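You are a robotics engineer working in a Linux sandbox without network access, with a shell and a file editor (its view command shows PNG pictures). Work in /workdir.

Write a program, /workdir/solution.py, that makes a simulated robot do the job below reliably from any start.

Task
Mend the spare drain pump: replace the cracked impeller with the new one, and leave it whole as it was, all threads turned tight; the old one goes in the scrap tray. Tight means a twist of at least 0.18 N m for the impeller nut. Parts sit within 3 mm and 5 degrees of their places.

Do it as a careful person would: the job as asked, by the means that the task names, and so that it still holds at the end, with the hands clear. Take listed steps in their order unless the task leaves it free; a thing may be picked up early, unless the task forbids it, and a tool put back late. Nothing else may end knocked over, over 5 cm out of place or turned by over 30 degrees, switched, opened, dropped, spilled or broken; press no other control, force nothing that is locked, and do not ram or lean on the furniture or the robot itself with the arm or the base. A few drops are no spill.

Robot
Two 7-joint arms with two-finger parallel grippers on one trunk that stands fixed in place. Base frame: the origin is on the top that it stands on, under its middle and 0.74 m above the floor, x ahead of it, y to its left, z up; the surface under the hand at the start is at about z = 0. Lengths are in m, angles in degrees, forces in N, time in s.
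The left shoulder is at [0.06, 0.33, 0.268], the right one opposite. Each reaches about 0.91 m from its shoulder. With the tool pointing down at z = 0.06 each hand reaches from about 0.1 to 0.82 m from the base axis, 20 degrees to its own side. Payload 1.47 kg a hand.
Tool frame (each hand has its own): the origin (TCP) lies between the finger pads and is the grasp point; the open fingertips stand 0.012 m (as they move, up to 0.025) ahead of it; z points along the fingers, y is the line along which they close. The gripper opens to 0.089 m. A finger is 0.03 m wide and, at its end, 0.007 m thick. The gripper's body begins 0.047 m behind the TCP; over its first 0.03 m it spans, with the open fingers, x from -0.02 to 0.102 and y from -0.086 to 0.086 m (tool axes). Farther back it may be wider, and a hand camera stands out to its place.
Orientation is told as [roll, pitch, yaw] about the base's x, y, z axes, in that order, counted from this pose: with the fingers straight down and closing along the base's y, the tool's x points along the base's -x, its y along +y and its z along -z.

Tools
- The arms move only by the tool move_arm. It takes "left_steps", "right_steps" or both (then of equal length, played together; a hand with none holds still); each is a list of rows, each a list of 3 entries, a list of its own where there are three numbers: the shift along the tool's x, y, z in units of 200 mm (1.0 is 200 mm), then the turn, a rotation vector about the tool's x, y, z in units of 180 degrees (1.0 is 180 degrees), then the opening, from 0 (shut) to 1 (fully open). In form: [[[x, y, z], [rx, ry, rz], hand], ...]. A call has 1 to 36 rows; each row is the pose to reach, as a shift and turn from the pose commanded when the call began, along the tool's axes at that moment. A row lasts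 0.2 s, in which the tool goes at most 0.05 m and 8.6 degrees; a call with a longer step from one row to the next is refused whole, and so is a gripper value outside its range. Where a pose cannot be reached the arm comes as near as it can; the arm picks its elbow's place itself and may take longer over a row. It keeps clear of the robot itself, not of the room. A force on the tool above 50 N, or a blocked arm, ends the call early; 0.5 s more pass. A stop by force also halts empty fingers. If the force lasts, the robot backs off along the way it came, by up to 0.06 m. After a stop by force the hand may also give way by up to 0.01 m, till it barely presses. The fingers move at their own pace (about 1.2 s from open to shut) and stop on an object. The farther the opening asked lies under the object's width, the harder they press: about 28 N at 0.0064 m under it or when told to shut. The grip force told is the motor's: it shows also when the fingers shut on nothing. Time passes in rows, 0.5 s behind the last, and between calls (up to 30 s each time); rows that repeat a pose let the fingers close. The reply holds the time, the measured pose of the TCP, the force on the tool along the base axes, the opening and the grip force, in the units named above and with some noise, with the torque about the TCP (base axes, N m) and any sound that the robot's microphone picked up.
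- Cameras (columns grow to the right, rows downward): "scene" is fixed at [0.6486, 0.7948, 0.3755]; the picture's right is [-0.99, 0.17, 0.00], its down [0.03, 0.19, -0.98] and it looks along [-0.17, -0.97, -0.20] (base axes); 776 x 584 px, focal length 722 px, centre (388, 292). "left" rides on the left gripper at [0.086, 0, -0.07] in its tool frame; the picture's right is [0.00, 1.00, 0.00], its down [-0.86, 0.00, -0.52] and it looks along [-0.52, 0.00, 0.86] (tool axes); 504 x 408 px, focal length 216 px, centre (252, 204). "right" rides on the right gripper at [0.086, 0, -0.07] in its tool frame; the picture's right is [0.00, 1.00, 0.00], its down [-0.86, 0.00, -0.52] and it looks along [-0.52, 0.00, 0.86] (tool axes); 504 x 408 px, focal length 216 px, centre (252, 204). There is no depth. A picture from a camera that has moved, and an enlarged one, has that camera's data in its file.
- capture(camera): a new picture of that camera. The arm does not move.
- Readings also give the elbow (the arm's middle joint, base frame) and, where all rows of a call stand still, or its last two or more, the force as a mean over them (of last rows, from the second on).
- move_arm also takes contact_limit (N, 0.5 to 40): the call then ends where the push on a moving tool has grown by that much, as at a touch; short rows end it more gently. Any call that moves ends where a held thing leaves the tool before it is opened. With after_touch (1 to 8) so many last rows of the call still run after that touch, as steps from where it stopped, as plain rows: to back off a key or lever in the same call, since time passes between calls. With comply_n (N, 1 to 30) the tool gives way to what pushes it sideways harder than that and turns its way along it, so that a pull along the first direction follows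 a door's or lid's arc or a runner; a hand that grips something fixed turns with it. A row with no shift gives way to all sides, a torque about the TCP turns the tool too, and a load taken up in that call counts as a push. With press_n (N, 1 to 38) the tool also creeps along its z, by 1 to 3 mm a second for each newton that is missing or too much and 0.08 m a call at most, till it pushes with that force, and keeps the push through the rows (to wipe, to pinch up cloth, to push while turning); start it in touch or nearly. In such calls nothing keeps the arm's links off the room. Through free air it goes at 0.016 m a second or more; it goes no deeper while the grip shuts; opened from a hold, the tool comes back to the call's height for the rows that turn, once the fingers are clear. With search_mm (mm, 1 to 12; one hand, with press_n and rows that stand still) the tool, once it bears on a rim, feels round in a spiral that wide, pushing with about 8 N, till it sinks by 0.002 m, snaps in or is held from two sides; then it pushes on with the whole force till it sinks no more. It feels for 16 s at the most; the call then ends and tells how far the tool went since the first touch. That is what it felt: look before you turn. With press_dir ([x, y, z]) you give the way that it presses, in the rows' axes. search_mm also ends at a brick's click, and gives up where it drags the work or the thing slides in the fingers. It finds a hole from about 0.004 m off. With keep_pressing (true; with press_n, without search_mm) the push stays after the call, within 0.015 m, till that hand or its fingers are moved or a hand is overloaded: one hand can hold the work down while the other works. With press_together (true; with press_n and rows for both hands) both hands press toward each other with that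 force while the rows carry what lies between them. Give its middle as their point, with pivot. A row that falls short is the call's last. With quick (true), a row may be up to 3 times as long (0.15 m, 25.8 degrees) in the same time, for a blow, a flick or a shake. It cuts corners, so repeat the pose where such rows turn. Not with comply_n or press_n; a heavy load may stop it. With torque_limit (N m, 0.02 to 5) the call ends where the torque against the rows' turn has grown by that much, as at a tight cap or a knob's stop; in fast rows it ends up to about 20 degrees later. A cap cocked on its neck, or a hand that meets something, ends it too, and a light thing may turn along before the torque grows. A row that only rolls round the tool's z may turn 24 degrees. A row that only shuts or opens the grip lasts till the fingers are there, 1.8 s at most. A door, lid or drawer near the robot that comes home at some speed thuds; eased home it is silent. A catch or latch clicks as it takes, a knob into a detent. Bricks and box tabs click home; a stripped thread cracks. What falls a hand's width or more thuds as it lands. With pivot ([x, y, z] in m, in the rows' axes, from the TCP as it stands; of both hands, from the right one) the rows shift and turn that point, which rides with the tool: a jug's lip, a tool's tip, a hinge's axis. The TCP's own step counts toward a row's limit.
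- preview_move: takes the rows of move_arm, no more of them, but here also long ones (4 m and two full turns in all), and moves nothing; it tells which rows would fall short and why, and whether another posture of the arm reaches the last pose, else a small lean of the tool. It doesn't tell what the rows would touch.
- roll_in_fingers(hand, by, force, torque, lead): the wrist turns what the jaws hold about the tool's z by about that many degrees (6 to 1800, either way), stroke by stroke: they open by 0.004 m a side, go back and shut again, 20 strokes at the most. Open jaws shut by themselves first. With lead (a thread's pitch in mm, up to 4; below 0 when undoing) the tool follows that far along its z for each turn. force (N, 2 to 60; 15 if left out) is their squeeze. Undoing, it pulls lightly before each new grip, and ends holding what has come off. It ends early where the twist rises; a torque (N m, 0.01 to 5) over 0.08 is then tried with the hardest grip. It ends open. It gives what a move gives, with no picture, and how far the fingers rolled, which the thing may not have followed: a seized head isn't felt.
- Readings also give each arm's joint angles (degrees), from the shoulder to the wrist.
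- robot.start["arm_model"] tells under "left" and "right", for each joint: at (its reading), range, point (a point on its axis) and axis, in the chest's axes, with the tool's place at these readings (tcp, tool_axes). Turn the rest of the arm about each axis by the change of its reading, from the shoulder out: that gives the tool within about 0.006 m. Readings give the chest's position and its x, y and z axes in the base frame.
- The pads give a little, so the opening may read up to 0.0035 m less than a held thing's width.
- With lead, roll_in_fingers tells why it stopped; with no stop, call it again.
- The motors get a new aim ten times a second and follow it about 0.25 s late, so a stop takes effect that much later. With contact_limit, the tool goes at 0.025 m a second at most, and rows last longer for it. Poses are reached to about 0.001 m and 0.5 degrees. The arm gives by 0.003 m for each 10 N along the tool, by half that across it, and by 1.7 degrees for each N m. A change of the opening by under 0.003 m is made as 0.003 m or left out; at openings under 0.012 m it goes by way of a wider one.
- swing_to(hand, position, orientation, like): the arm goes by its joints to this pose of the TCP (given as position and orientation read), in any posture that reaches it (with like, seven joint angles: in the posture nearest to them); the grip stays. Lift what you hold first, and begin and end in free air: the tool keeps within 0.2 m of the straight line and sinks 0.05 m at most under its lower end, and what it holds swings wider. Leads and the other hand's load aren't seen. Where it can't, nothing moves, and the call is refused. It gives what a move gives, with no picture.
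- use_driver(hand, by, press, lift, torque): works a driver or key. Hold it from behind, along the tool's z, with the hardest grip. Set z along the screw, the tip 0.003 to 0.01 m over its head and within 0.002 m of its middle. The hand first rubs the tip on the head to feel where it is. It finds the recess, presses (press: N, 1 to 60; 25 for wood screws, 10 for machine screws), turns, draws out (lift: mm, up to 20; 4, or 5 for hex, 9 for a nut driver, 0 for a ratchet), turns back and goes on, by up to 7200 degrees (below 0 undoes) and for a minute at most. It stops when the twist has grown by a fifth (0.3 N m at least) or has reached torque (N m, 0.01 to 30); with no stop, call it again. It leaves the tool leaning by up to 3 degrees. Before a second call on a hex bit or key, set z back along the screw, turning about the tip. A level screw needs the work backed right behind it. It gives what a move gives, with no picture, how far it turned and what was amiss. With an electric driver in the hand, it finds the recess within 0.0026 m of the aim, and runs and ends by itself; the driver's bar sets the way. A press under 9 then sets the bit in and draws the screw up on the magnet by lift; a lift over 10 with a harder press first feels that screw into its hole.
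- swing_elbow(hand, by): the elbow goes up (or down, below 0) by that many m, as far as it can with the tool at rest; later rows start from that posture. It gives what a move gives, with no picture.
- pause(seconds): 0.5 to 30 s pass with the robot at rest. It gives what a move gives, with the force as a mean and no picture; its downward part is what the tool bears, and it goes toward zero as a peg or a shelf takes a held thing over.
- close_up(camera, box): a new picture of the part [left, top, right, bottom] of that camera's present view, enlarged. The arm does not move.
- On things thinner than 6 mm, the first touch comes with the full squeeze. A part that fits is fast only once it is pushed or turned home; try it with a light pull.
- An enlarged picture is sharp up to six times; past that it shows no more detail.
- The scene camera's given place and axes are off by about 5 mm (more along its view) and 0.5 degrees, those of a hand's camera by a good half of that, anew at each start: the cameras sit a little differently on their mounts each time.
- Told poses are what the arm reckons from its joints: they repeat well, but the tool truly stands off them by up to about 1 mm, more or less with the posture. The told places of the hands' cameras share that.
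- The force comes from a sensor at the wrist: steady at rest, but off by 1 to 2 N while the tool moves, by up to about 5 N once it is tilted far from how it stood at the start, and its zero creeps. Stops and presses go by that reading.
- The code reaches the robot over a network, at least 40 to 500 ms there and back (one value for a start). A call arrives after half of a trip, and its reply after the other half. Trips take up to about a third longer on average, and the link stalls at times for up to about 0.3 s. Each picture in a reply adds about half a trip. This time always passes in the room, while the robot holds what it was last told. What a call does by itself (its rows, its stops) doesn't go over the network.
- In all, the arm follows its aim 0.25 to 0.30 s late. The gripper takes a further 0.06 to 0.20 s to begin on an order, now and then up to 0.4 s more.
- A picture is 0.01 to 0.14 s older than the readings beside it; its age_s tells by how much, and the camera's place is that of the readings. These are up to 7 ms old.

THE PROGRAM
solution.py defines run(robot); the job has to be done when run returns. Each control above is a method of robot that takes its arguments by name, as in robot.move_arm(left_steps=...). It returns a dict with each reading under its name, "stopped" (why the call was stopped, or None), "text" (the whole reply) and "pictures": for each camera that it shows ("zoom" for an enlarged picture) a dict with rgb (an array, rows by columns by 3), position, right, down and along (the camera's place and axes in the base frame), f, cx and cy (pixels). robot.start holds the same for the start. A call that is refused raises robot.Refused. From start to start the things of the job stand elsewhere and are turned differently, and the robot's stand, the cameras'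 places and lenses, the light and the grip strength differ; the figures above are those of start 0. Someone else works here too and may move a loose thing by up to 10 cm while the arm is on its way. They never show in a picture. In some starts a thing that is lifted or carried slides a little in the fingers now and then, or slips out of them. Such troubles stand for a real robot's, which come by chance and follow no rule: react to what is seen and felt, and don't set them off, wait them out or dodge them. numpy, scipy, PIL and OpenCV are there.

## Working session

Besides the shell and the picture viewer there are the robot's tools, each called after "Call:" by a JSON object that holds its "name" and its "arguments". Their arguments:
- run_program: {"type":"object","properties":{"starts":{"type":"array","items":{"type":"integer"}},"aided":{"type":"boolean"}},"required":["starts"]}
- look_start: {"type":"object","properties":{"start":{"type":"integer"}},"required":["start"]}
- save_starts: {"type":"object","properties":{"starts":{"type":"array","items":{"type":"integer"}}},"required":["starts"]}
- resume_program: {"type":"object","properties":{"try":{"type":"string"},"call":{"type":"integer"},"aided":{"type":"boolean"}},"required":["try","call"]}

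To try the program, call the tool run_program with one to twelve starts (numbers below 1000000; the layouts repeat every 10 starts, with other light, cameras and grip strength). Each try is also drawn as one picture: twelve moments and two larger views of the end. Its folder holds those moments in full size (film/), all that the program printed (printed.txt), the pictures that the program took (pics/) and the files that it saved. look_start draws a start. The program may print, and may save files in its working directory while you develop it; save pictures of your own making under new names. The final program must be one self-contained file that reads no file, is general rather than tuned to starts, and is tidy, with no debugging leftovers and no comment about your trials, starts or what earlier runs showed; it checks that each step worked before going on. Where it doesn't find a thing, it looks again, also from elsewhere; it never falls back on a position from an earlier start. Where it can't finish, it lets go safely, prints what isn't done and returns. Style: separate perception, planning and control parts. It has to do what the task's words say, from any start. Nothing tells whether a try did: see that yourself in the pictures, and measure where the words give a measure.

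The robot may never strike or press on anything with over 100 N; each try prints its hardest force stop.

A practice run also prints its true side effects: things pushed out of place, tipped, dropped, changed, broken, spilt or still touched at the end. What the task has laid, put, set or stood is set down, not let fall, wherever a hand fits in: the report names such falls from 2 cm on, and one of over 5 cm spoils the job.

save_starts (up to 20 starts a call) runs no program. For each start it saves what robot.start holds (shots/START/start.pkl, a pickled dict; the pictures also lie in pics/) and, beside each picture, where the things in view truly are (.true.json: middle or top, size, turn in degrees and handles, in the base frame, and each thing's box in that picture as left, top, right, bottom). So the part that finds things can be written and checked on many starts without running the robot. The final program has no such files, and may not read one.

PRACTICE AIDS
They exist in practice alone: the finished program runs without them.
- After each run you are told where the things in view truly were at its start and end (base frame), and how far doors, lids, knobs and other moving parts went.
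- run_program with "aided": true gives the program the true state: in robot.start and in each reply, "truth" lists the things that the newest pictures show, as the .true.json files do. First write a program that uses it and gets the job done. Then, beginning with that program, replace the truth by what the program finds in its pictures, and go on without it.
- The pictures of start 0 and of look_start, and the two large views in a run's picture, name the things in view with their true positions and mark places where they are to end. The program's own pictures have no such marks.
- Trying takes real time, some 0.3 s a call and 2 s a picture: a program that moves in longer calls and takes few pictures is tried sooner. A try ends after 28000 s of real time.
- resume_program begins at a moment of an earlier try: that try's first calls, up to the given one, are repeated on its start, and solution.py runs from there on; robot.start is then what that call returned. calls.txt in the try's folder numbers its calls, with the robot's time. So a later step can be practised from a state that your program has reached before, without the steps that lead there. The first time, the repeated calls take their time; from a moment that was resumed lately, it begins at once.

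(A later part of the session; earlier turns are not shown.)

```bash
cd /workdir; for s in 166 177; do echo "=== $s"; awk '/=== fit_impeller/{f=1} /=== fit_nut/{exit} f{print}' runs/059_start$s/log.txt | cut -c1-250; grep -E "measure impeller nut" runs/059_start$s/log.txt | cut -c1-200; done
```

```text
=== 166
=== fit_impeller call 133 t 244.2
135 250.3 l travel<_drop_travel<approach 10 p 0.0067 -0.1812 0.1011 o 0.1 -0.1 164.2 F 0.4 0.2 -0.2 Tz 0.0 w 0.0884 g 0.0 q 66 21 32 116 -15 47 90 ez 0.53 | 
      measure new impeller [ 0.0123 -0.1787 -0.     83.9229] 0.71 err [0.3 0.3 0. ] -0.1 tilt 0
138 252.7 l travel<_drop_travel<approach 4 p 0.0128 -0.1787 0.1009 o 0.1 -0.1 164.6 F 0.5 0.0 -0.3 Tz -0.01 w 0.0884 g 0.1 q 65 20 32 117 -14 46 90 ez 0.53 | 
      measure new impeller [ 0.012  -0.1787  0.     83.8476] 0.73 err [ 0.   0.3 -0. ] -0.2 tilt 0
140 254.9 l grip<pick<take 3 p 0.0118 -0.179 0.065 o -0.1 0.3 164.6 F 0.3 0.0 -0.3 Tz -0.01 w 0.0484 g 0.0 q 67 24 30 118 -18 42 93 ez 0.52 | 
141 257.1 l grip<pick<take 7 contact=5 p 0.012 -0.178 0.0403 o -0.2 0.2 164.6 F 0.5 0.1 0.0 Tz 0.0 w 0.0484 g 0.1 q 68 27 28 118 -20 39 94 ez 0.51 | 
142 258.6 l grip<pick<take 1 p 0.0122 -0.1778 0.0404 o 0.1 0.0 164.6 F 0.3 0.3 -0.2 Tz -0.01 w 0.026 g 27.8 q 68 27 28 119 -20 39 94 ez 0.51 | 
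143 260.1 l lift<pick<take 4 p 0.0125 -0.1788 0.0572 o 0.1 0.0 164.6 F 0.6 0.1 -0.6 Tz -0.01 w 0.026 g 27.3 q 67 25 30 118 -19 41 93 ez 0.51 | 
144 261.0 l lift<pick<take 1 p 0.0121 -0.1785 0.0807 o 0.1 0.0 164.6 F 0.5 0.1 -0.6 Tz -0.01 w 0.026 g 28.3 q 66 22 31 118 -16 44 92 ez 0.52 | 
      hold [0.0001 0.     0.0399] -81.2 0.0 change [ 0.0001 -0.     -0.0009] -0.4 [np.float64(0.65)] err [0.2 0.4 0.8] -0.6 tilt 0
147 265.5 l travel<_drop_travel<bring 16 p 0.1294 0.0793 0.2322 o 0.2 -0.4 81.1 F 0.6 0.0 -0.4 Tz -0.01 w 0.026 g 28.2 q 63 -44 10 152 7 72 -32 ez 0.51 | 
      hold [0.0005 0.     0.0399] -81.2 0.0 change [ 0.0004  0.     -0.    ] -0.0 [np.float64(0.65)] err [-0.8  0.1  0.3] -0.1 tilt 0
149 266.9 l bring<fit<fit_impeller 1 p 0.1295 0.0798 0.207 o -0.1 -0.1 81.2 F 0.4 0.1 -0.6 Tz 0.0 w 0.026 g 27.9 q 63 -44 10 156 8 67 -32 ez 0.52 | 
150 273.3 l lower<goes_home<ease_in 31 contact=4 p 0.1295 0.0796 0.1682 o -0.1 0.0 81.2 F 0.5 0.2 -0.7 Tz -0.01 w 0.026 g 28.4 q 63 -41 11 161 8 60 -32 ez 0.52 | stopped in row 29 (left hand): the force on the tool changed by as much as was asked; th
151 274.8 l fit<fit_impeller<_attempt 4 press_n=8 p 0.1298 0.0789 0.1651 o -0.2 0.0 81.5 F -0.9 4.0 7.1 Tz 0.16 w 0.0252 g 28.3 q 63 -41 12 162 9 59 -31 ez 0.52 | 
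152 275.8 l relax<release<leave_seated 1 p 0.1299 0.0791 0.1651 o 0.0 0.4 81.5 F 1.8 -1.2 2.0 Tz 0.26 w 0.0252 g 28.0 q 63 -41 11 162 9 58 -32 ez 0.52 | 
153 277.7 l release<leave_seated<fit 3 p 0.1292 0.08 0.2239 o 0.3 0.1 81.0 F 0.4 0.1 -0.2 Tz -0.01 w 0.048 g 0.1 q 62 -44 10 154 8 70 -32 ez 0.51 | 
      measure new impeller [  0.1294   0.0798   0.125  175.8927] 0.8 err [-0.6 -0.2  0. ] -0.1 tilt 0
      measure impeller nut [  0.1293   0.0804   0.149  180.0269] 0.88 err [-0.7  0.4 -0.5] 0.0 tilt 0
      measure impeller nut [  0.2696   0.0155   0.     258.1765] 0.93 err [-0.4  0.5 -0.5] 0.2 tilt 0
      measure impeller nut [ 0.4775  0.1155  0.     30.9458] 0.86 err [-0.5  0.5 -0.5] 10.9 tilt 0
      measure impeller nut [ 0.477   0.1152 -0.     30.9436] 0.94 err [-1.   0.2 -0.5] 10.9 tilt 0
      measure impeller nut [  0.1298   0.0804   0.149  180.0268] 0.85 err [-0.2  0.4 -0.5] 145.0 tilt 0
=== 177
=== fit_impeller call 131 t 246.9
133 254.4 l travel<_drop_travel<approach 18 p 0.0657 -0.1951 0.1012 o -0.3 0.2 -129.3 F 0.3 -0.4 0.0 Tz -0.01 w 0.0884 g 0.1 q 70 21 21 114 -10 48 147 ez 0.52 | 
      measure new impeller [ 0.0712 -0.1945  0.     77.7168] 0.79 err [ 0.2  0.5 -0. ] -0.3 tilt 0
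136 262.5 l travel<_drop_travel<approach 32 p 0.0716 -0.1946 0.1007 o 0.1 -0.1 31.0 F 0.3 -0.5 0.0 Tz 0.0 w 0.0884 g 0.1 q 65 22 26 114 -12 48 -52 ez 0.52 | 
      measure new impeller [ 0.0705 -0.1953 -0.     77.5346] 0.79 err [-0.5 -0.3  0. ] -0.5 tilt 0
138 264.9 l grip<pick<take 3 p 0.0707 -0.1947 0.0654 o 0.0 -0.1 31.1 F 0.0 -0.4 0.0 Tz -0.01 w 0.0484 g 0.0 q 66 25 25 115 -15 43 -50 ez 0.51 | 
139 267.0 l grip<pick<take 7 contact=5 p 0.0704 -0.1956 0.0407 o 0.0 -0.1 31.0 F -0.1 -0.2 -0.2 Tz -0.01 w 0.0484 g 0.0 q 66 28 23 115 -17 40 -48 ez 0.5 | 
140 268.5 l grip<pick<take 1 p 0.0705 -0.1956 0.0409 o 0.0 -0.1 31.0 F 0.0 -0.3 -0.1 Tz -0.01 w 0.0264 g 27.9 q 66 28 24 115 -17 40 -48 ez 0.5 | 
141 270.0 l lift<pick<take 4 p 0.0707 -0.1948 0.0573 o 0.0 -0.1 31.5 F -0.2 -0.8 -0.7 Tz -0.01 w 0.0264 g 28.1 q 66 26 24 115 -16 42 -48 ez 0.51 | 
142 270.9 l lift<pick<take 1 p 0.0704 -0.1954 0.0801 o 0.0 -0.1 31.6 F 0.2 -0.2 -0.6 Tz 0.0 w 0.0264 g 27.8 q 65 24 26 114 -14 45 -50 ez 0.52 | 
      hold [ 0.0002 -0.      0.0387] 45.2 0.0 change [ 0.0002 -0.     -0.0022] -1.1 [np.float64(0.63)] err [-0.8 -0.5  1.4] -1.2 tilt 0
145 275.9 l travel<_drop_travel<bring 18 p 0.1311 0.0806 0.2298 o 0.5 0.0 134.7 F 0.1 -0.6 -0.4 Tz -0.01 w 0.0264 g 28.4 q 49 -47 20 153 16 73 13 ez 0.5 | 
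146 277.0 l raise_elbow<travel<_drop_travel 0 p 0.1311 0.0801 0.2299 o 0.4 0.0 134.5 F 0.0 -0.4 -0.4 Tz 0.0 w 0.0264 g 28.0 q 56 -46 15 153 11 72 17 ez 0.51 |  left hand out of reach, approached as far as the arm can: row 1
      hold [0.0012 0.     0.0382] 48.5 0.0 change [ 0.001   0.     -0.0005] 3.3 [np.float64(0.6)] err [ 1.8 -1.   2.7] 2.0 tilt 0
148 278.3 l bring<fit<fit_impeller 1 p 0.1294 0.081 0.2048 o -0.1 0.1 131.5 F 0.1 -0.5 -0.6 Tz 0.0 w 0.0264 g 27.7 q 57 -45 16 156 12 68 15 ez 0.51 | 
149 283.9 l lower<goes_home<ease_in 31 contact=4 p 0.1302 0.08 0.1714 o -0.1 0.1 131.6 F 0.7 -1.7 -1.1 Tz 0.0 w 0.0264 g 27.6 q 57 -42 17 161 13 61 15 ez 0.52 | stopped in row 25 (left hand): the force on the tool changed by as much as was asked; the
      hold [ 0.0009 -0.      0.0395] 45.6 0.0 change [-0.0003 -0.      0.0013] -2.9 [np.float64(0.65)] err [ 0.9 -0.7  1.9] 0.2 tilt 2
151 289.4 l wiggle<ease_in<fit 22 press_n=6 torque_=0.15 p 0.1304 0.0794 0.1661 o 0.2 0.3 131.1 F 0.0 -1.3 5.5 Tz -0.02 w 0.0264 g 28.1 q 57 -42 17 162 13 60 14 ez 0.52 | 
152 290.9 l lower<goes_home<ease_in 5 contact=4 p 0.13 0.0797 0.1662 o -0.3 -0.2 131.6 F 1.1 -0.8 0.5 Tz 0.0 w 0.0264 g 28.2 q 57 -42 18 161 13 60 15 ez 0.52 | stopped in row 4 (left hand): the force on the tool changed by as much as was asked; the c
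153 292.4 l fit<fit_impeller<_attempt 4 press_n=8 p 0.1301 0.0793 0.166 o -0.1 0.0 131.6 F -1.2 0.7 8.2 Tz 0.0 w 0.0264 g 28.3 q 57 -42 18 161 13 60 15 ez 0.52 | 
154 293.2 l relax<release<leave_seated 1 p 0.1301 0.0801 0.166 o -0.2 -0.1 131.7 F 3.1 -2.4 1.6 Tz 0.01 w 0.0264 g 27.6 q 57 -42 18 161 13 60 15 ez 0.52 | 
155 294.1 l relax<release<leave_seated 1 p 0.1301 0.0801 0.166 o -0.2 -0.1 131.7 F 2.3 -2.4 1.8 Tz 0.0 w 0.0264 g 27.5 q 57 -42 18 161 13 60 15 ez 0.52 | 
156 295.8 l release<leave_seated<fit 3 p 0.13 0.0816 0.2256 o -0.1 -0.2 131.7 F -0.2 -0.5 -0.1 Tz -0.01 w 0.048 g 0.0 q 56 -46 15 153 11 72 15 ez 0.51 | 
      measure new impeller [  0.1306   0.0799   0.125  115.7851] 0.73 err [ 0.6 -0.1  0. ] -60.2 tilt 0
      measure impeller nut [  0.13     0.0803   0.149  179.8988] 0.9 err [ 0.   0.3 -0.5] -0.1 tilt 0
      measure impeller nut [  0.4802   0.1794  -0.     234.5936] 0.95 err [ 0.2 -0.6 -0.5] -3.4 tilt 0
      measure impeller nut [  0.2656   0.1183   0.     299.8977] 0.81 err [ 1.6 -0.7 -0.5] 36.9 tilt 0
      measure impeller nut [  0.2642   0.1181   0.     299.8969] 0.74 err [ 0.2 -0.9 -0.5] 36.9 tilt 0
      measure impeller nut [  0.4802   0.1798   0.     246.0725] 0.95 err [ 0.2 -0.2 -0.5] 38.1 tilt 0
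      measure impeller nut [  0.1304   0.0797   0.149  179.8993] 0.87 err [ 0.4 -0.3 -0.5] -95.1 tilt 0
```

```bash
cd /workdir && ls && md5sum solution.py && wc -l src/*.py solution.py && cat build.sh tort.sh && ls runs | tail -20
```

```text
acc.pkl
benches.pkl
build.sh
cal.py
chk41.py
cols.pkl
data.py
dev_drop.py
dev_eyes.py
dev_log.py
dev_t.py
dev_torture.py
dev_truth.py
e1.py
e2.py
e3.py
ed.py
exp.py
exp_tail.py
keep
kin.py
kin0.py
last.sh
lg.py
lib0.py
margins.py
mock.py
mounts.pkl
o0.txt
o1.txt
o10.txt
o12.txt
pics
pv.py
runs
sheet.py
shots
slips.py
solution.py
src
start0
states.pkl
t1.py
t10.py
t11.py
t12.py
t13.py
t14.py
t15.py
t16.py
t17.py
t18.py
t19.py
t2.py
t20.py
t21.py
t22.py
t23.py
t24.py
t25.py
t26.py
t27.py
t28.py
t29.py
t3.py
t30.py
t31.py
t32.py
t33.py
t34.py
t35.py
t36.py
t4.py
t40.py
t41.py
t42.py
t43.py
t44.py
t45.py
t46.py
t47.py
t48.py
t49.py
t5.py
t50.py
t6.py
t7.py
t8.py
t9.py
tort.sh
util.py
2bed4ccfdc6de04857a3c371ecb30020  solution.py
   226 src/a_common.py
   264 src/b1_core.py
   366 src/b2_eyes.py
   277 src/c_planning.py
   210 src/d_control.py
   559 src/e_job.py
  1902 solution.py
  3804 total
#!/bin/bash
# build.sh log|final [extra dev file]
cd /workdir
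S="src/a_common.py src/b1_core.py src/b2_eyes.py src/c_planning.py src/d_control.py src/e_job.py"
case $1 in
log) cat $S dev_log.py dev_eyes.py $2 > solution.py;;
final) cat $S > solution.py;;
esac
python3 -m pyflakes solution.py 2>/dev/null; python3 -c "import solution"; wc -l solution.py
#!/bin/bash
# tort.sh 'lambda rng: {...}'
cd /workdir; python3 - "$1" <<'PY'
import sys; open('/workdir/dev_t.py','w').write(open('/workdir/dev_torture.py').read().replace('_DROPS_',sys.argv[1]))
PY
./build.sh log dev_t.py
054_start77777
055_start77777
056_start77777
057_start0
057_start10
057_start5
057_start7
058_start77777
059_start160
059_start161
059_start162
059_start163
059_start164
059_start165
059_start166
059_start167
059_start168
059_start169
059_start170
059_start177
```

```bash
cd /workdir && cat src/e_job.py
```

```text
# ======================================================================================
# Control: the job
# ======================================================================================

OTHER_LOOKOUTS = np.array([[0.30, 0.26, 0.45, 0.0, 0.0], [0.42, 0.14, 0.45, 0.0, 0.0]])
STROKE = 240.0
STUD_TOP = 0.159
THREAD_LENGTH = 0.0065
TRIES = 5


class Job:
    def __init__(self, robot):
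        self.robot = robot
        self.arms = {side: Arm(robot, side) for side in SHOULDERS}
        self.bench = Bench()
        self.eyes = Eyes(self.bench)
        self.arm = self.helper = self.planner = self.hold = None
        self.lost_at = {}

    # ---- looking

    def look(self, place=None, radius=None, arm=None):
        arm = arm or self.arm
        picture = arm.picture(place, radius)
        return self.eyes.view(picture, arm.side, arm.frame(), arm.width)

    def look_at(self, part, place):
        return self.look(place[:3] + UP * part.height / 2, 1.15 * part.radius + 0.016)

    def look_round(self, arm):
        views = [self.look(arm=arm)]
        angle = -np.copysign(90.0, arm.read("joint angles")[6])
        for _ in range(3):
            try:
                arm.roll_wrist(angle)
            except self.robot.Refused:
                break
            views.append(self.look(arm=arm))
        return views

    def survey(self):
        """Find the things, from other places too if need be; choose the arm nearer to the pump and park the other."""
        views = []
        for lookout in (None, *OTHER_LOOKOUTS):
            for side, arm in self.arms.items():
                if lookout is not None:
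                    arm.go(for_side(lookout, side))
                views += self.look_round(arm)
            if self.eyes.survey(views):
                break
        else:
            raise Trouble("the pump, the tray or the new impeller is nowhere to be seen")
        self.bench.places.update({part: self.bench.seat(part) for part in (STRAINER, PLATE, NUT, OLD_IMPELLER)})
        side = min(SHOULDERS, key=lambda side: np.linalg.norm(SHOULDERS[side] - self.bench.pump[:2]))
        self.arm, self.helper, self.planner = self.arms[side], self.arms[OTHER[side]], Planner(self.bench, side)
        self.park_helper()

    def park_helper(self):
        self.helper.swing(for_side(PARKED, self.helper.side), PARKED_JOINTS)

    def sight_pump(self, part):
        """Look at the uppermost part from all sides: that gives the pump's axis and the camera's true place."""
        place, views = self.bench.seat(part), []
        easy = self.planner.easy_yaw(place)
        for offset, height in ((135, 0.11), (45, 0.07), (-45, 0.11), (-135, 0.07)):
            self.travel([self.planner.grasp(part, place, easy + offset * HANDEDNESS[self.arm.side])], height, FULL_OPENING)
            views.append(self.look(place[:3] + UP * 0.02, 0.095))
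        self.eyes.sight_pump(part, views)

    def measure(self, ways, guess):
        """(the way in which a part stands near a guess, its place), or (None, None) if it doesn't show there."""
        return best_of([self.eyes.measure(ways, self.look_at(ways[0], guess), guess)], LIKELY) or (None, None)

    def forget(self, part):
        """Take a part's place as unknown; gives where it was last thought to be."""
        self.lost_at[part] = self.bench.places.pop(self.bench.way_of(part), self.lost_at.get(part))
        return self.lost_at[part]

    def search(self, part):
        """Look for a part: from where the hand is, from above its last place, then all over the bench."""
        last, votes = self.forget(part), []
        for count, pose in enumerate([None, *self.planner.lookouts(last)]):
            if pose is not None:
                try:
                    self.travel([pose], 0.0, FULL_OPENING)
                except Trouble:
                    continue
            for point in list(filter(self.planner.is_in_range, self.eyes.suspects(part, self.look())))[:3]:
                guess = np.append(point[:3], last[3])
                votes.append(self.eyes.measure(part.ways, self.look_at(part, guess), guess))
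                found = best_of(votes, max(CERTAIN - 0.03 * count, LIKELY))
                if found:
                    self.bench.places.update([found])
                    return
        raise Trouble(f"the {part.name} is nowhere to be seen")

    def find(self, part):
        """The way in which a part stands, and where."""
        if self.bench.way_of(part) is None:
            self.search(part)
        way = self.bench.way_of(part)
        return way, self.bench.places[way]

    # ---- handling

    def way_to(self, pose, above=0.0, opening=None):
        """A clear way to just above a pose, if the arm can follow it and go on to the pose."""
        ways = self.planner.routes(self.arm.pose, backed(pose, above), opening or self.arm.width, self.hold)
        return next((way for way in ways if self.arm.can_reach([*way, pose])), None)

    def travel(self, poses, above=HOVER, opening=None):
        """Go by a clear way to just above the first of the poses that the arm can get to; gives that pose."""
        if self.arm.is_flipped:
            self.regain_posture()
        for pose in poses[:12]:
            way = self.way_to(pose, above, opening)
            if way:
                break
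        else:
            self.regain_posture()
            raise Trouble("no fitting pose is in reach")
        done = self.arm.go(way[0], *([opening] if opening and opening != self.arm.opening else []), *way[1:])
        self.check_grip()
        self.arm.raise_elbow()
        if not done:
            raise Trouble("the hand did not get through")
        self.arm.tare()
        return pose

    def regain_posture(self):
        """Go to free air in front of the shoulder, and bring the arm into its usual posture there."""
        off_easy = self.arm.pose[3] - self.planner.easy_yaw(self.arm.pose)
        way = self.way_to(moved(for_side(READY, self.arm.side), z=-0.12, yaw=off_easy))
        if way and self.arm.go(*way):
            with suppress(self.robot.Refused):
                self.arm.unwind()
        self.check_grip()
        self.arm.raise_elbow()

    def check_grip(self):
        if self.hold and not self.arm.holds(self.hold.part):
            part = self.hold.part.upright
            self.lost_at[part], self.hold = self.hold.place_at(self.arm.pose), None
            self.arm.go(FULL_OPENING, moved(self.arm.pose, z=0.04))
            raise Trouble(f"the {part.name} slipped from the fingers")

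    def approach(self, part):
        """Hover over a part and see exactly how it lies; gives the pose that takes it."""
        for count in range(TRIES):
            way, place = self.find(part)
            try:
                pose = self.travel(self.planner.grasps(way, place), opening=FULL_OPENING)
            except Trouble:
                self.forget(part)
                raise
            seen_way, seen = self.measure(part.ways if part in self.lost_at else [part], place[:4])
            if seen is None:
                self.search(part)
                continue
            del self.bench.places[way]
            self.bench.places[seen_way] = seen
            if self.bench.is_seated(part):
                seen = self.bench.places[part] = np.append(self.bench.seat(part)[:3], seen[3])
            elif seen_way is NUT and self.bench.on_stud(seen):
                seen = self.bench.places[part] = np.append(self.bench.pump[:2], seen[2:4])
            turned = np.abs(stance(seen) - stance(place))[:, 0 if way is LYING_NUT else 2].max()
            if seen_way is way and max(np.linalg.norm(seen[:3] - place[:3]) / 0.003, turned / 0.15) < 1 + count:
                return pose + self.planner.grasp(way, seen, *pose[3:]) - self.planner.grasp(way, place, *pose[3:])
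        raise Trouble(f"the {part.name} can't be made out")

    def grip(self, part, place, pose):
        """Close the fingers on a part; false if they miss it."""
        clear = self.arm.go(backed(pose, 0.04), part.opening, backed(pose, 0.024))
        if clear and not self.arm.go(pose, step=SLOW, contact_limit=5):
            clear = np.linalg.norm(self.arm.pose[:3] - pose[:3]) < 0.0045
            pose = backed(self.arm.pose, 0.003)
            self.arm.go(pose)
        if clear and self.arm.go(0.0) and self.arm.holds(part):
            self.hold = Hold.of(part, place, pose)
        else:
            self.arm.go(part.opening, backed(self.arm.pose, HOVER))
        return self.hold is not None

    def lift(self, height=0.04):
        if self.arm.go(moved(self.arm.pose, z=0.016), step=SLOW):
            self.arm.go(backed(self.arm.pose, height - 0.016))
        self.check_grip()

    def seen_hold(self):
        """How the part sits in the fingers by now; None if that doesn't show."""
        if self.hold.part.fallen or abs(self.hold.lean) > 40:
            return None
        hold = self.eyes.in_hand(self.hold, self.look_at(self.hold.part, self.hold.place_at(self.arm.pose)))
        if hold is None:
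            self.arm.feel()
            self.check_grip()
        return hold

    def inspect(self):
        """Take the hold to be as it shows; false if it doesn't show."""
        hold = self.seen_hold()
        self.hold = hold or self.hold
        return hold is not None

    def lower(self, goal, step=SLOW, beyond=0.004):
        """Go down to a pose and a little beyond, till something is felt; gives the height that is left."""
        self.arm.go(moved(goal, z=-beyond), step=step, contact_limit=4)
        self.check_grip()
        return self.arm.pose[2] - goal[2]

    def release(self, place):
        self.arm.relax()
        part, self.hold = self.hold.part, None
        self.bench.places[part] = place
        self.arm.go(part.opening, backed(self.arm.pose, HOVER))

    def set_down(self, poses):
        """Stand the held part down by the first of the poses that is in reach and where it comes to rest."""
        for slack in (0.007, 0.007, 0.012, 0.02):
            goal = self.travel(poses)
            place = self.hold.place_at(goal)
            if self.inspect():
                goal = self.hold.pose_at(place, goal[3])
            self.arm.go(moved(goal, z=0.018))
            if -0.007 < self.lower(goal, beyond=0.01) < slack:
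                return self.release(np.append(self.hold.place_at(self.arm.pose)[:2], place[2:]))
            self.lift(HOVER)
            poses = [other for other in poses if np.linalg.norm(other[:2] - goal[:2]) > 0.02]
        raise Trouble(f"there is no place for the {self.hold.part.name}")

    def spots(self, hold):
        return self.planner.spots(hold, hold.place_at(self.arm.pose)) if hold else []

    def set_aside(self):
        """Stand the held part on the bare top; one that has fallen over is turned towards upright on the way."""
        if self.spots(self.hold.tipped()):
            self.hold = self.hold.tipped()
        elif self.hold.part.fallen not in (None, NUT) and abs(self.hold.lean) < 15:
            self.turn_over()
        self.set_down(self.spots(self.hold))

    def pick(self, part):
        """Have a part in the hand, any way up, clear of what it stood on."""
        if self.hold:
            return
        pose = self.approach(part)
        way, place = self.find(part)
        if not self.grip(way, place, pose):
            raise Trouble(f"the fingers missed the {way.name}")
        del self.bench.places[way]
        if way is NUT and self.bench.on_stud(place):
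            self.undo_nut()
        self.lift()
        self.inspect()

    def take(self, part):
        """Have a part upright in the hand; one that has fallen over is stood upright first."""
        for _ in range(TRIES):
            self.pick(part)
            if self.hold.part is part:
                return
            self.set_aside()
        raise Trouble(f"the {part.name} won't stand upright")

    def remove(self, part):
        """Have a part off the pump, upright on the bare top."""
        for _ in range(TRIES):
            if not self.hold and self.find(part)[0] is part and self.bench.places[part][2] < 0.002:
                return
            self.pick(part)
            self.set_aside()
        raise Trouble(f"the {part.name} won't stand upright")

    def seating_poses(self, part, height):
        """Poses that hold the part over its seat, turned so that it fits."""
        if part is NUT:
            return [self.hold.pose_at(self.bench.seat(part)[:3] + UP * height, self.planner.easy_yaw(self.bench.pump) + STROKE / 2)]
        pose = self.planner.eased(self.hold.pose_for(self.bench.seat(part) + [0, 0, height, 0]), part.period)
        other = np.copysign(part.period, self.planner.easy_yaw(pose) - pose[3])
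        return [pose, self.hold.pose_for(self.hold.place_at(pose) + [0, 0, 0, other])]

    def bring(self, part):
        """Have a part level in the hand, just over the pump; gives the pose that seats it."""
        height = max(STUD_TOP, 0.168 * (part is STRAINER)) + 0.008 - part.seat
        for _ in range(TRIES):
            self.take(part)
            if self.hold.is_square():
                pose = self.travel(self.seating_poses(part, height), 0.025)
                if self.inspect() and self.hold.is_square():
                    pose = min(self.seating_poses(part, height), key=lambda other: abs(other[3] - pose[3]))
                    self.arm.go(pose)
                    return moved(pose, z=-height)
            self.set_aside()
        raise Trouble(f"the {part.name} won't sit square in the fingers")

    def feel_round(self, goal):
        """Feel for the opening under the part; gives the goal, shifted to where the part has got."""
        self.arm.go(self.arm.pose, press_n=8, search_mm=4)
        self.check_grip()
        position, axes = self.arm.frame()
        middle = position + axes @ self.hold.offset
        pose = self.hold.pose_at(middle, self.arm.measured()[3])
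        self.arm.go(pose, step=CREEP, angle=1.0)
        return moved(pose, z=goal[2] - pose[2])

    def wiggle(self, goal, swing):
        """Turn the part to and fro under a light push; gives the goal, turned as the part ends."""
        place = self.hold.place_at(self.arm.pose)
        turns = [self.hold.pose_for(place + [0, 0, 0, k * swing]) for k in (0, 1, -1, 0)]
        self.arm.go(*turns, angle=1.0, press_n=6, torque_limit=0.15)
        self.check_grip()
        return moved(self.arm.pose, z=goal[2] - self.arm.pose[2])

    def goes_home(self, goal, slack=0.004):
        """Lower the held part; true if it gets to its seat, even if it has slid down in the fingers."""
        if self.lower(goal, CREEP) < slack:
            return True
        hold = self.seen_hold()
        return hold is not None and hold.place_at(self.arm.pose)[2] < hold.part.seat + 0.0025

    def ease_in(self, goal):
        """Lower a part to its seat, turning it to and fro or feeling round where it catches; it ends facing as it was meant to."""
        yaw, swings = goal[3], [5, 0, 10, 0]
        while not self.goes_home(goal):
            if not swings:
                self.put_by(f"the {self.hold.part.name} does not go in")
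            swing = swings.pop(0)
            goal = self.wiggle(goal, swing) if swing else self.feel_round(goal)
        if abs(self.arm.pose[3] - yaw) > 1.5:
            self.arm.go(self.hold.pose_at(self.hold.place_at(self.arm.pose), yaw), angle=1.0, torque_limit=0.1)

    def put_by(self, reason):
        """Give up this try: the part is stood aside, to be taken afresh."""
        self.arm.relax()
        self.lift(HOVER)
        self.set_aside()
        raise Trouble(reason)

    def leave_seated(self, part):
        """Let go of a part and see that it sits in its place."""
        seat = self.bench.seat(part)
        self.release(seat)
        for _ in range(2):
            _, seen = self.measure([part], seat)
            if seen is not None:
                self.bench.places[part] = seen
                break
            self.arm.go(moved(self.arm.pose, z=0.02, yaw=np.copysign(70, self.planner.easy_yaw(seat) - self.arm.pose[3])))
        if not self.bench.is_seated(part):
            raise Trouble(f"the {part.name} does not sit in its place")
        self.bench.places[part] = seat

    # ---- parts that have fallen over

    def turn_over(self):
        """The helper takes the upturned part by its rim, rolls it over and gives it back."""
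        fallen, part, helper = self.hold.part, self.hold.part.upright, self.helper
        meeting, roll = for_side(MEETING, self.arm.side), -90.0 * HANDEDNESS[helper.side]
        pose = self.travel([self.hold.pose_at(meeting, meeting[3])], 0.0)
        place, rim_middle = self.hold.place_at(pose), meeting[2] + part.height - part.rim / 2
        opening, stand_off = part.rim + 0.026, 0.05
        pinch = backed(np.array([*meeting[:2], rim_middle, meeting[3], 90.0]), part.radius - 0.02 + tip_reach(part.rim))
        helper.swing(backed(pinch, stand_off), MEETING_JOINTS, roll)
        if helper.nudge(opening) and helper.nudge(opening, stand_off, contact_limit=4) \
                and helper.nudge(0.0, comply_n=4) and abs(helper.width - part.rim) < 0.004:
            above, self.lost_at[part], self.hold = moved(pose, z=0.11), place, None
            self.arm.go(fallen.opening, above)
            helper.nudge(0.0, roll=2 * roll)
            if not self.take_back(part, np.array([*meeting[:2], helper.read("position")[2] - part.rim / 2, meeting[3]])):
                self.arm.go(above)
                helper.nudge(0.0, roll=-2 * roll)
                self.grip(fallen, place, pose)
        helper.nudge(opening)
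        helper.nudge(opening, -stand_off - 0.02)
        self.park_helper()
        if not self.hold:
            raise Trouble(f"the {part.name} slipped from the fingers")

    def take_back(self, part, place):
        """Take a part by its boss from the helper; false if that won't work."""
        yaw = place[3]
        for _ in range(3):
            self.arm.go(FULL_OPENING, backed(self.planner.grasp(part, place, yaw), HOVER))
            _, seen = self.measure([part], place[:4])
            place = place if seen is None else seen
            if self.grip(part, place, self.planner.grasp(part, place, yaw)):
                return True
        return False

    # ---- the nut

    def regrip(self, pose):
        self.arm.go(NUT.width + 0.009, moved(pose, yaw=self.arm.pose[3] - pose[3]), pose, 0.0)
        self.check_grip()

    def is_nut_held_down(self, pose, turn_by=0.0):
        """Pull lightly on the nut, turning it meanwhile if need be; true if the thread holds it."""
        pulled = moved(pose, z=0.0027)
        self.arm.go(pulled, moved(pulled, yaw=turn_by))
        self.check_grip()
        return self.arm.force[2] < -2.5

    def undo_nut(self):
        pose, easy = self.arm.pose, self.planner.easy_yaw(self.bench.pump)
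        for _ in range(18):
            angle = easy + STROKE / 2 - pose[3]
            if not self.is_nut_held_down(pose, angle) and self.arm.go(moved(self.arm.pose, z=0.006), step=CREEP, contact_limit=5):
                return
            pose = moved(pose, z=THREAD_PITCH * angle / 360, yaw=angle - STROKE)
            self.regrip(pose)
        self.release(self.bench.seat(NUT))
        raise Trouble("the nut does not come off")

    def start_nut(self):
        """Set the nut on the stud and turn it till the thread holds it."""
        goal = moved(self.bring(NUT), z=THREAD_LENGTH)
        for count in range(3):
            if self.lower(goal, CREEP) > 0.002 or count:
                goal = self.feel_round(goal)
            place = self.hold.place_at(moved(self.arm.pose, z=-0.0018))
            self.arm.go(*[self.hold.pose_for(place - [0, 0, 0, angle]) for angle in np.linspace(0, STROKE, 33)], torque_limit=0.2)
            if self.is_nut_held_down(np.append(self.arm.measured()[:3], self.arm.pose[3:])):
                return
            self.arm.go(moved(goal, z=0.008, yaw=self.arm.pose[3] - goal[3]), moved(goal, z=0.008))
        self.put_by("the nut does not take the thread")

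    def run_down_nut(self):
        """Turn the nut down the stud, stroke by stroke, till it is tight; gives the turns that it took."""
        start = moved(self.planner.grasp(NUT, self.bench.seat(NUT), self.planner.easy_yaw(self.bench.pump) + STROKE / 2), z=0.001)
        self.hold, turned = Hold.of(NUT, self.bench.seat(NUT), start), STROKE
        while turned < 12 * 360:
            self.regrip(start)
            free = self.arm.go(moved(start, z=-0.0016), moved(start, z=-0.0016, yaw=-STROKE), torque_limit=0.2)
            turned += max(start[3] - self.arm.pose[3], 30)
            if (not free or self.arm.twist > 0.06 or turned > 6 * 360) and self.tighten_nut():
                return turned / 360
        self.release(self.bench.seat(NUT))
        raise Trouble("the nut does not get tight")

    def tighten_nut(self):
        """Turn on in small steps; true once the nut has taken the twist, false if it still runs free."""
        most = 0.0
        for count in range(12):
            self.arm.go(moved(self.arm.pose, yaw=-3), angle=1.5)
            most = max(most, self.arm.twist)
            if most > 1.6 * TIGHT or (count and most < 0.4 * TIGHT):
                break
        return most > 1.2 * TIGHT

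    # ---- the steps

    def sight_strainer(self):
        self.sight_pump(STRAINER)

    def strainer_off(self):
        self.remove(STRAINER)

    def sight_plate(self):
        self.sight_pump(PLATE)

    def plate_off(self):
        self.remove(PLATE)

    def nut_off(self):
        self.remove(NUT)

    def is_scrapped(self):
        return self.bench.in_tray(self.find(OLD_IMPELLER)[1])

    def scrap_impeller(self):
        """If it has fallen into the tray it is taken again and laid down, unless the fingers can't get at it."""
        try:
            self.pick(OLD_IMPELLER)
        except Trouble:
            if self.is_scrapped():
                return
            raise
        self.travel(self.planner.tray_spots(self.hold), 0.12)
        self.eyes.find_tray(self.look())
        self.set_down(self.planner.tray_spots(self.hold))
        self.search(OLD_IMPELLER)
        if not self.is_scrapped():
            raise Trouble("the cracked impeller is not in the tray")

    def fit(self, part):
        self.ease_in(self.bring(part))
        self.arm.go(self.arm.pose, 0.0, 0.0, press_n=8)
        self.leave_seated(part)

    def fit_impeller(self):
        self.fit(NEW_IMPELLER)

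    def fit_nut(self):
        self.start_nut()
        turns = self.run_down_nut()
        self.leave_seated(NUT)
        if turns < 4:
            raise Trouble("the nut got tight too soon")

    def fit_plate(self):
        self.fit(PLATE)

    def fit_strainer(self):
        goal = self.bring(STRAINER)
        self.arm.heard = ""
        self.ease_in(goal)
        for push in (22, 30, 38):
            self.arm.go(self.arm.pose, *[0.0] * 5, press_n=push)
            if "snap" in self.arm.heard:
                break
        else:
            self.arm.go(moved(self.arm.pose, z=-46 * GIVE[2]), step=CREEP * 8)
        self.leave_seated(STRAINER)
        if "snap" not in self.arm.heard:
            raise Trouble("the strainer has not snapped home")

    def withdraw(self):
        """Put down whatever is still held, and take the hand up out of the way."""
        if self.hold and not self.attempt(lambda: self.hold and self.set_down(self.spots(self.hold))):
            place = self.hold.place_at(self.arm.pose) * [1, 1, 0, 1]
            self.lower(self.hold.pose_for(place))
            self.release(place)
        if self.arm:
            self.arm.go(moved(self.arm.pose, z=max(CEILING - self.arm.pose[2], 0)), FULL_OPENING)

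    def steps(self):
        return [("find the things", self.survey),
                ("find the pump's axis", self.sight_strainer),
                ("take off the strainer", self.strainer_off),
                ("find the plate's tab", self.sight_plate),
                ("take off the inlet plate", self.plate_off),
                ("take off the nut", self.nut_off),
                ("put the cracked impeller in the scrap tray", self.scrap_impeller),
                ("fit the new impeller", self.fit_impeller),
                ("tighten the nut", self.fit_nut),
                ("put back the inlet plate", self.fit_plate),
                ("put back the strainer", self.fit_strainer)]

    def attempt(self, step):
        """Try a step till it works; false if it won't. No fault may keep the hand from letting go at the end."""
        for _ in range(2 * TRIES):
            try:
                step()
                return True
            except Exception as trouble:
                print(f"Trouble: {trouble}.")
        return False


def run(robot):
    job = Job(robot)
    steps = job.steps()
    while steps and job.attempt(steps[0][1]):
        steps.pop(0)
    job.attempt(job.withdraw)
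    print("Not done: " + "; ".join(name for name, _ in steps) + "." if steps else "The pump is mended.")
```

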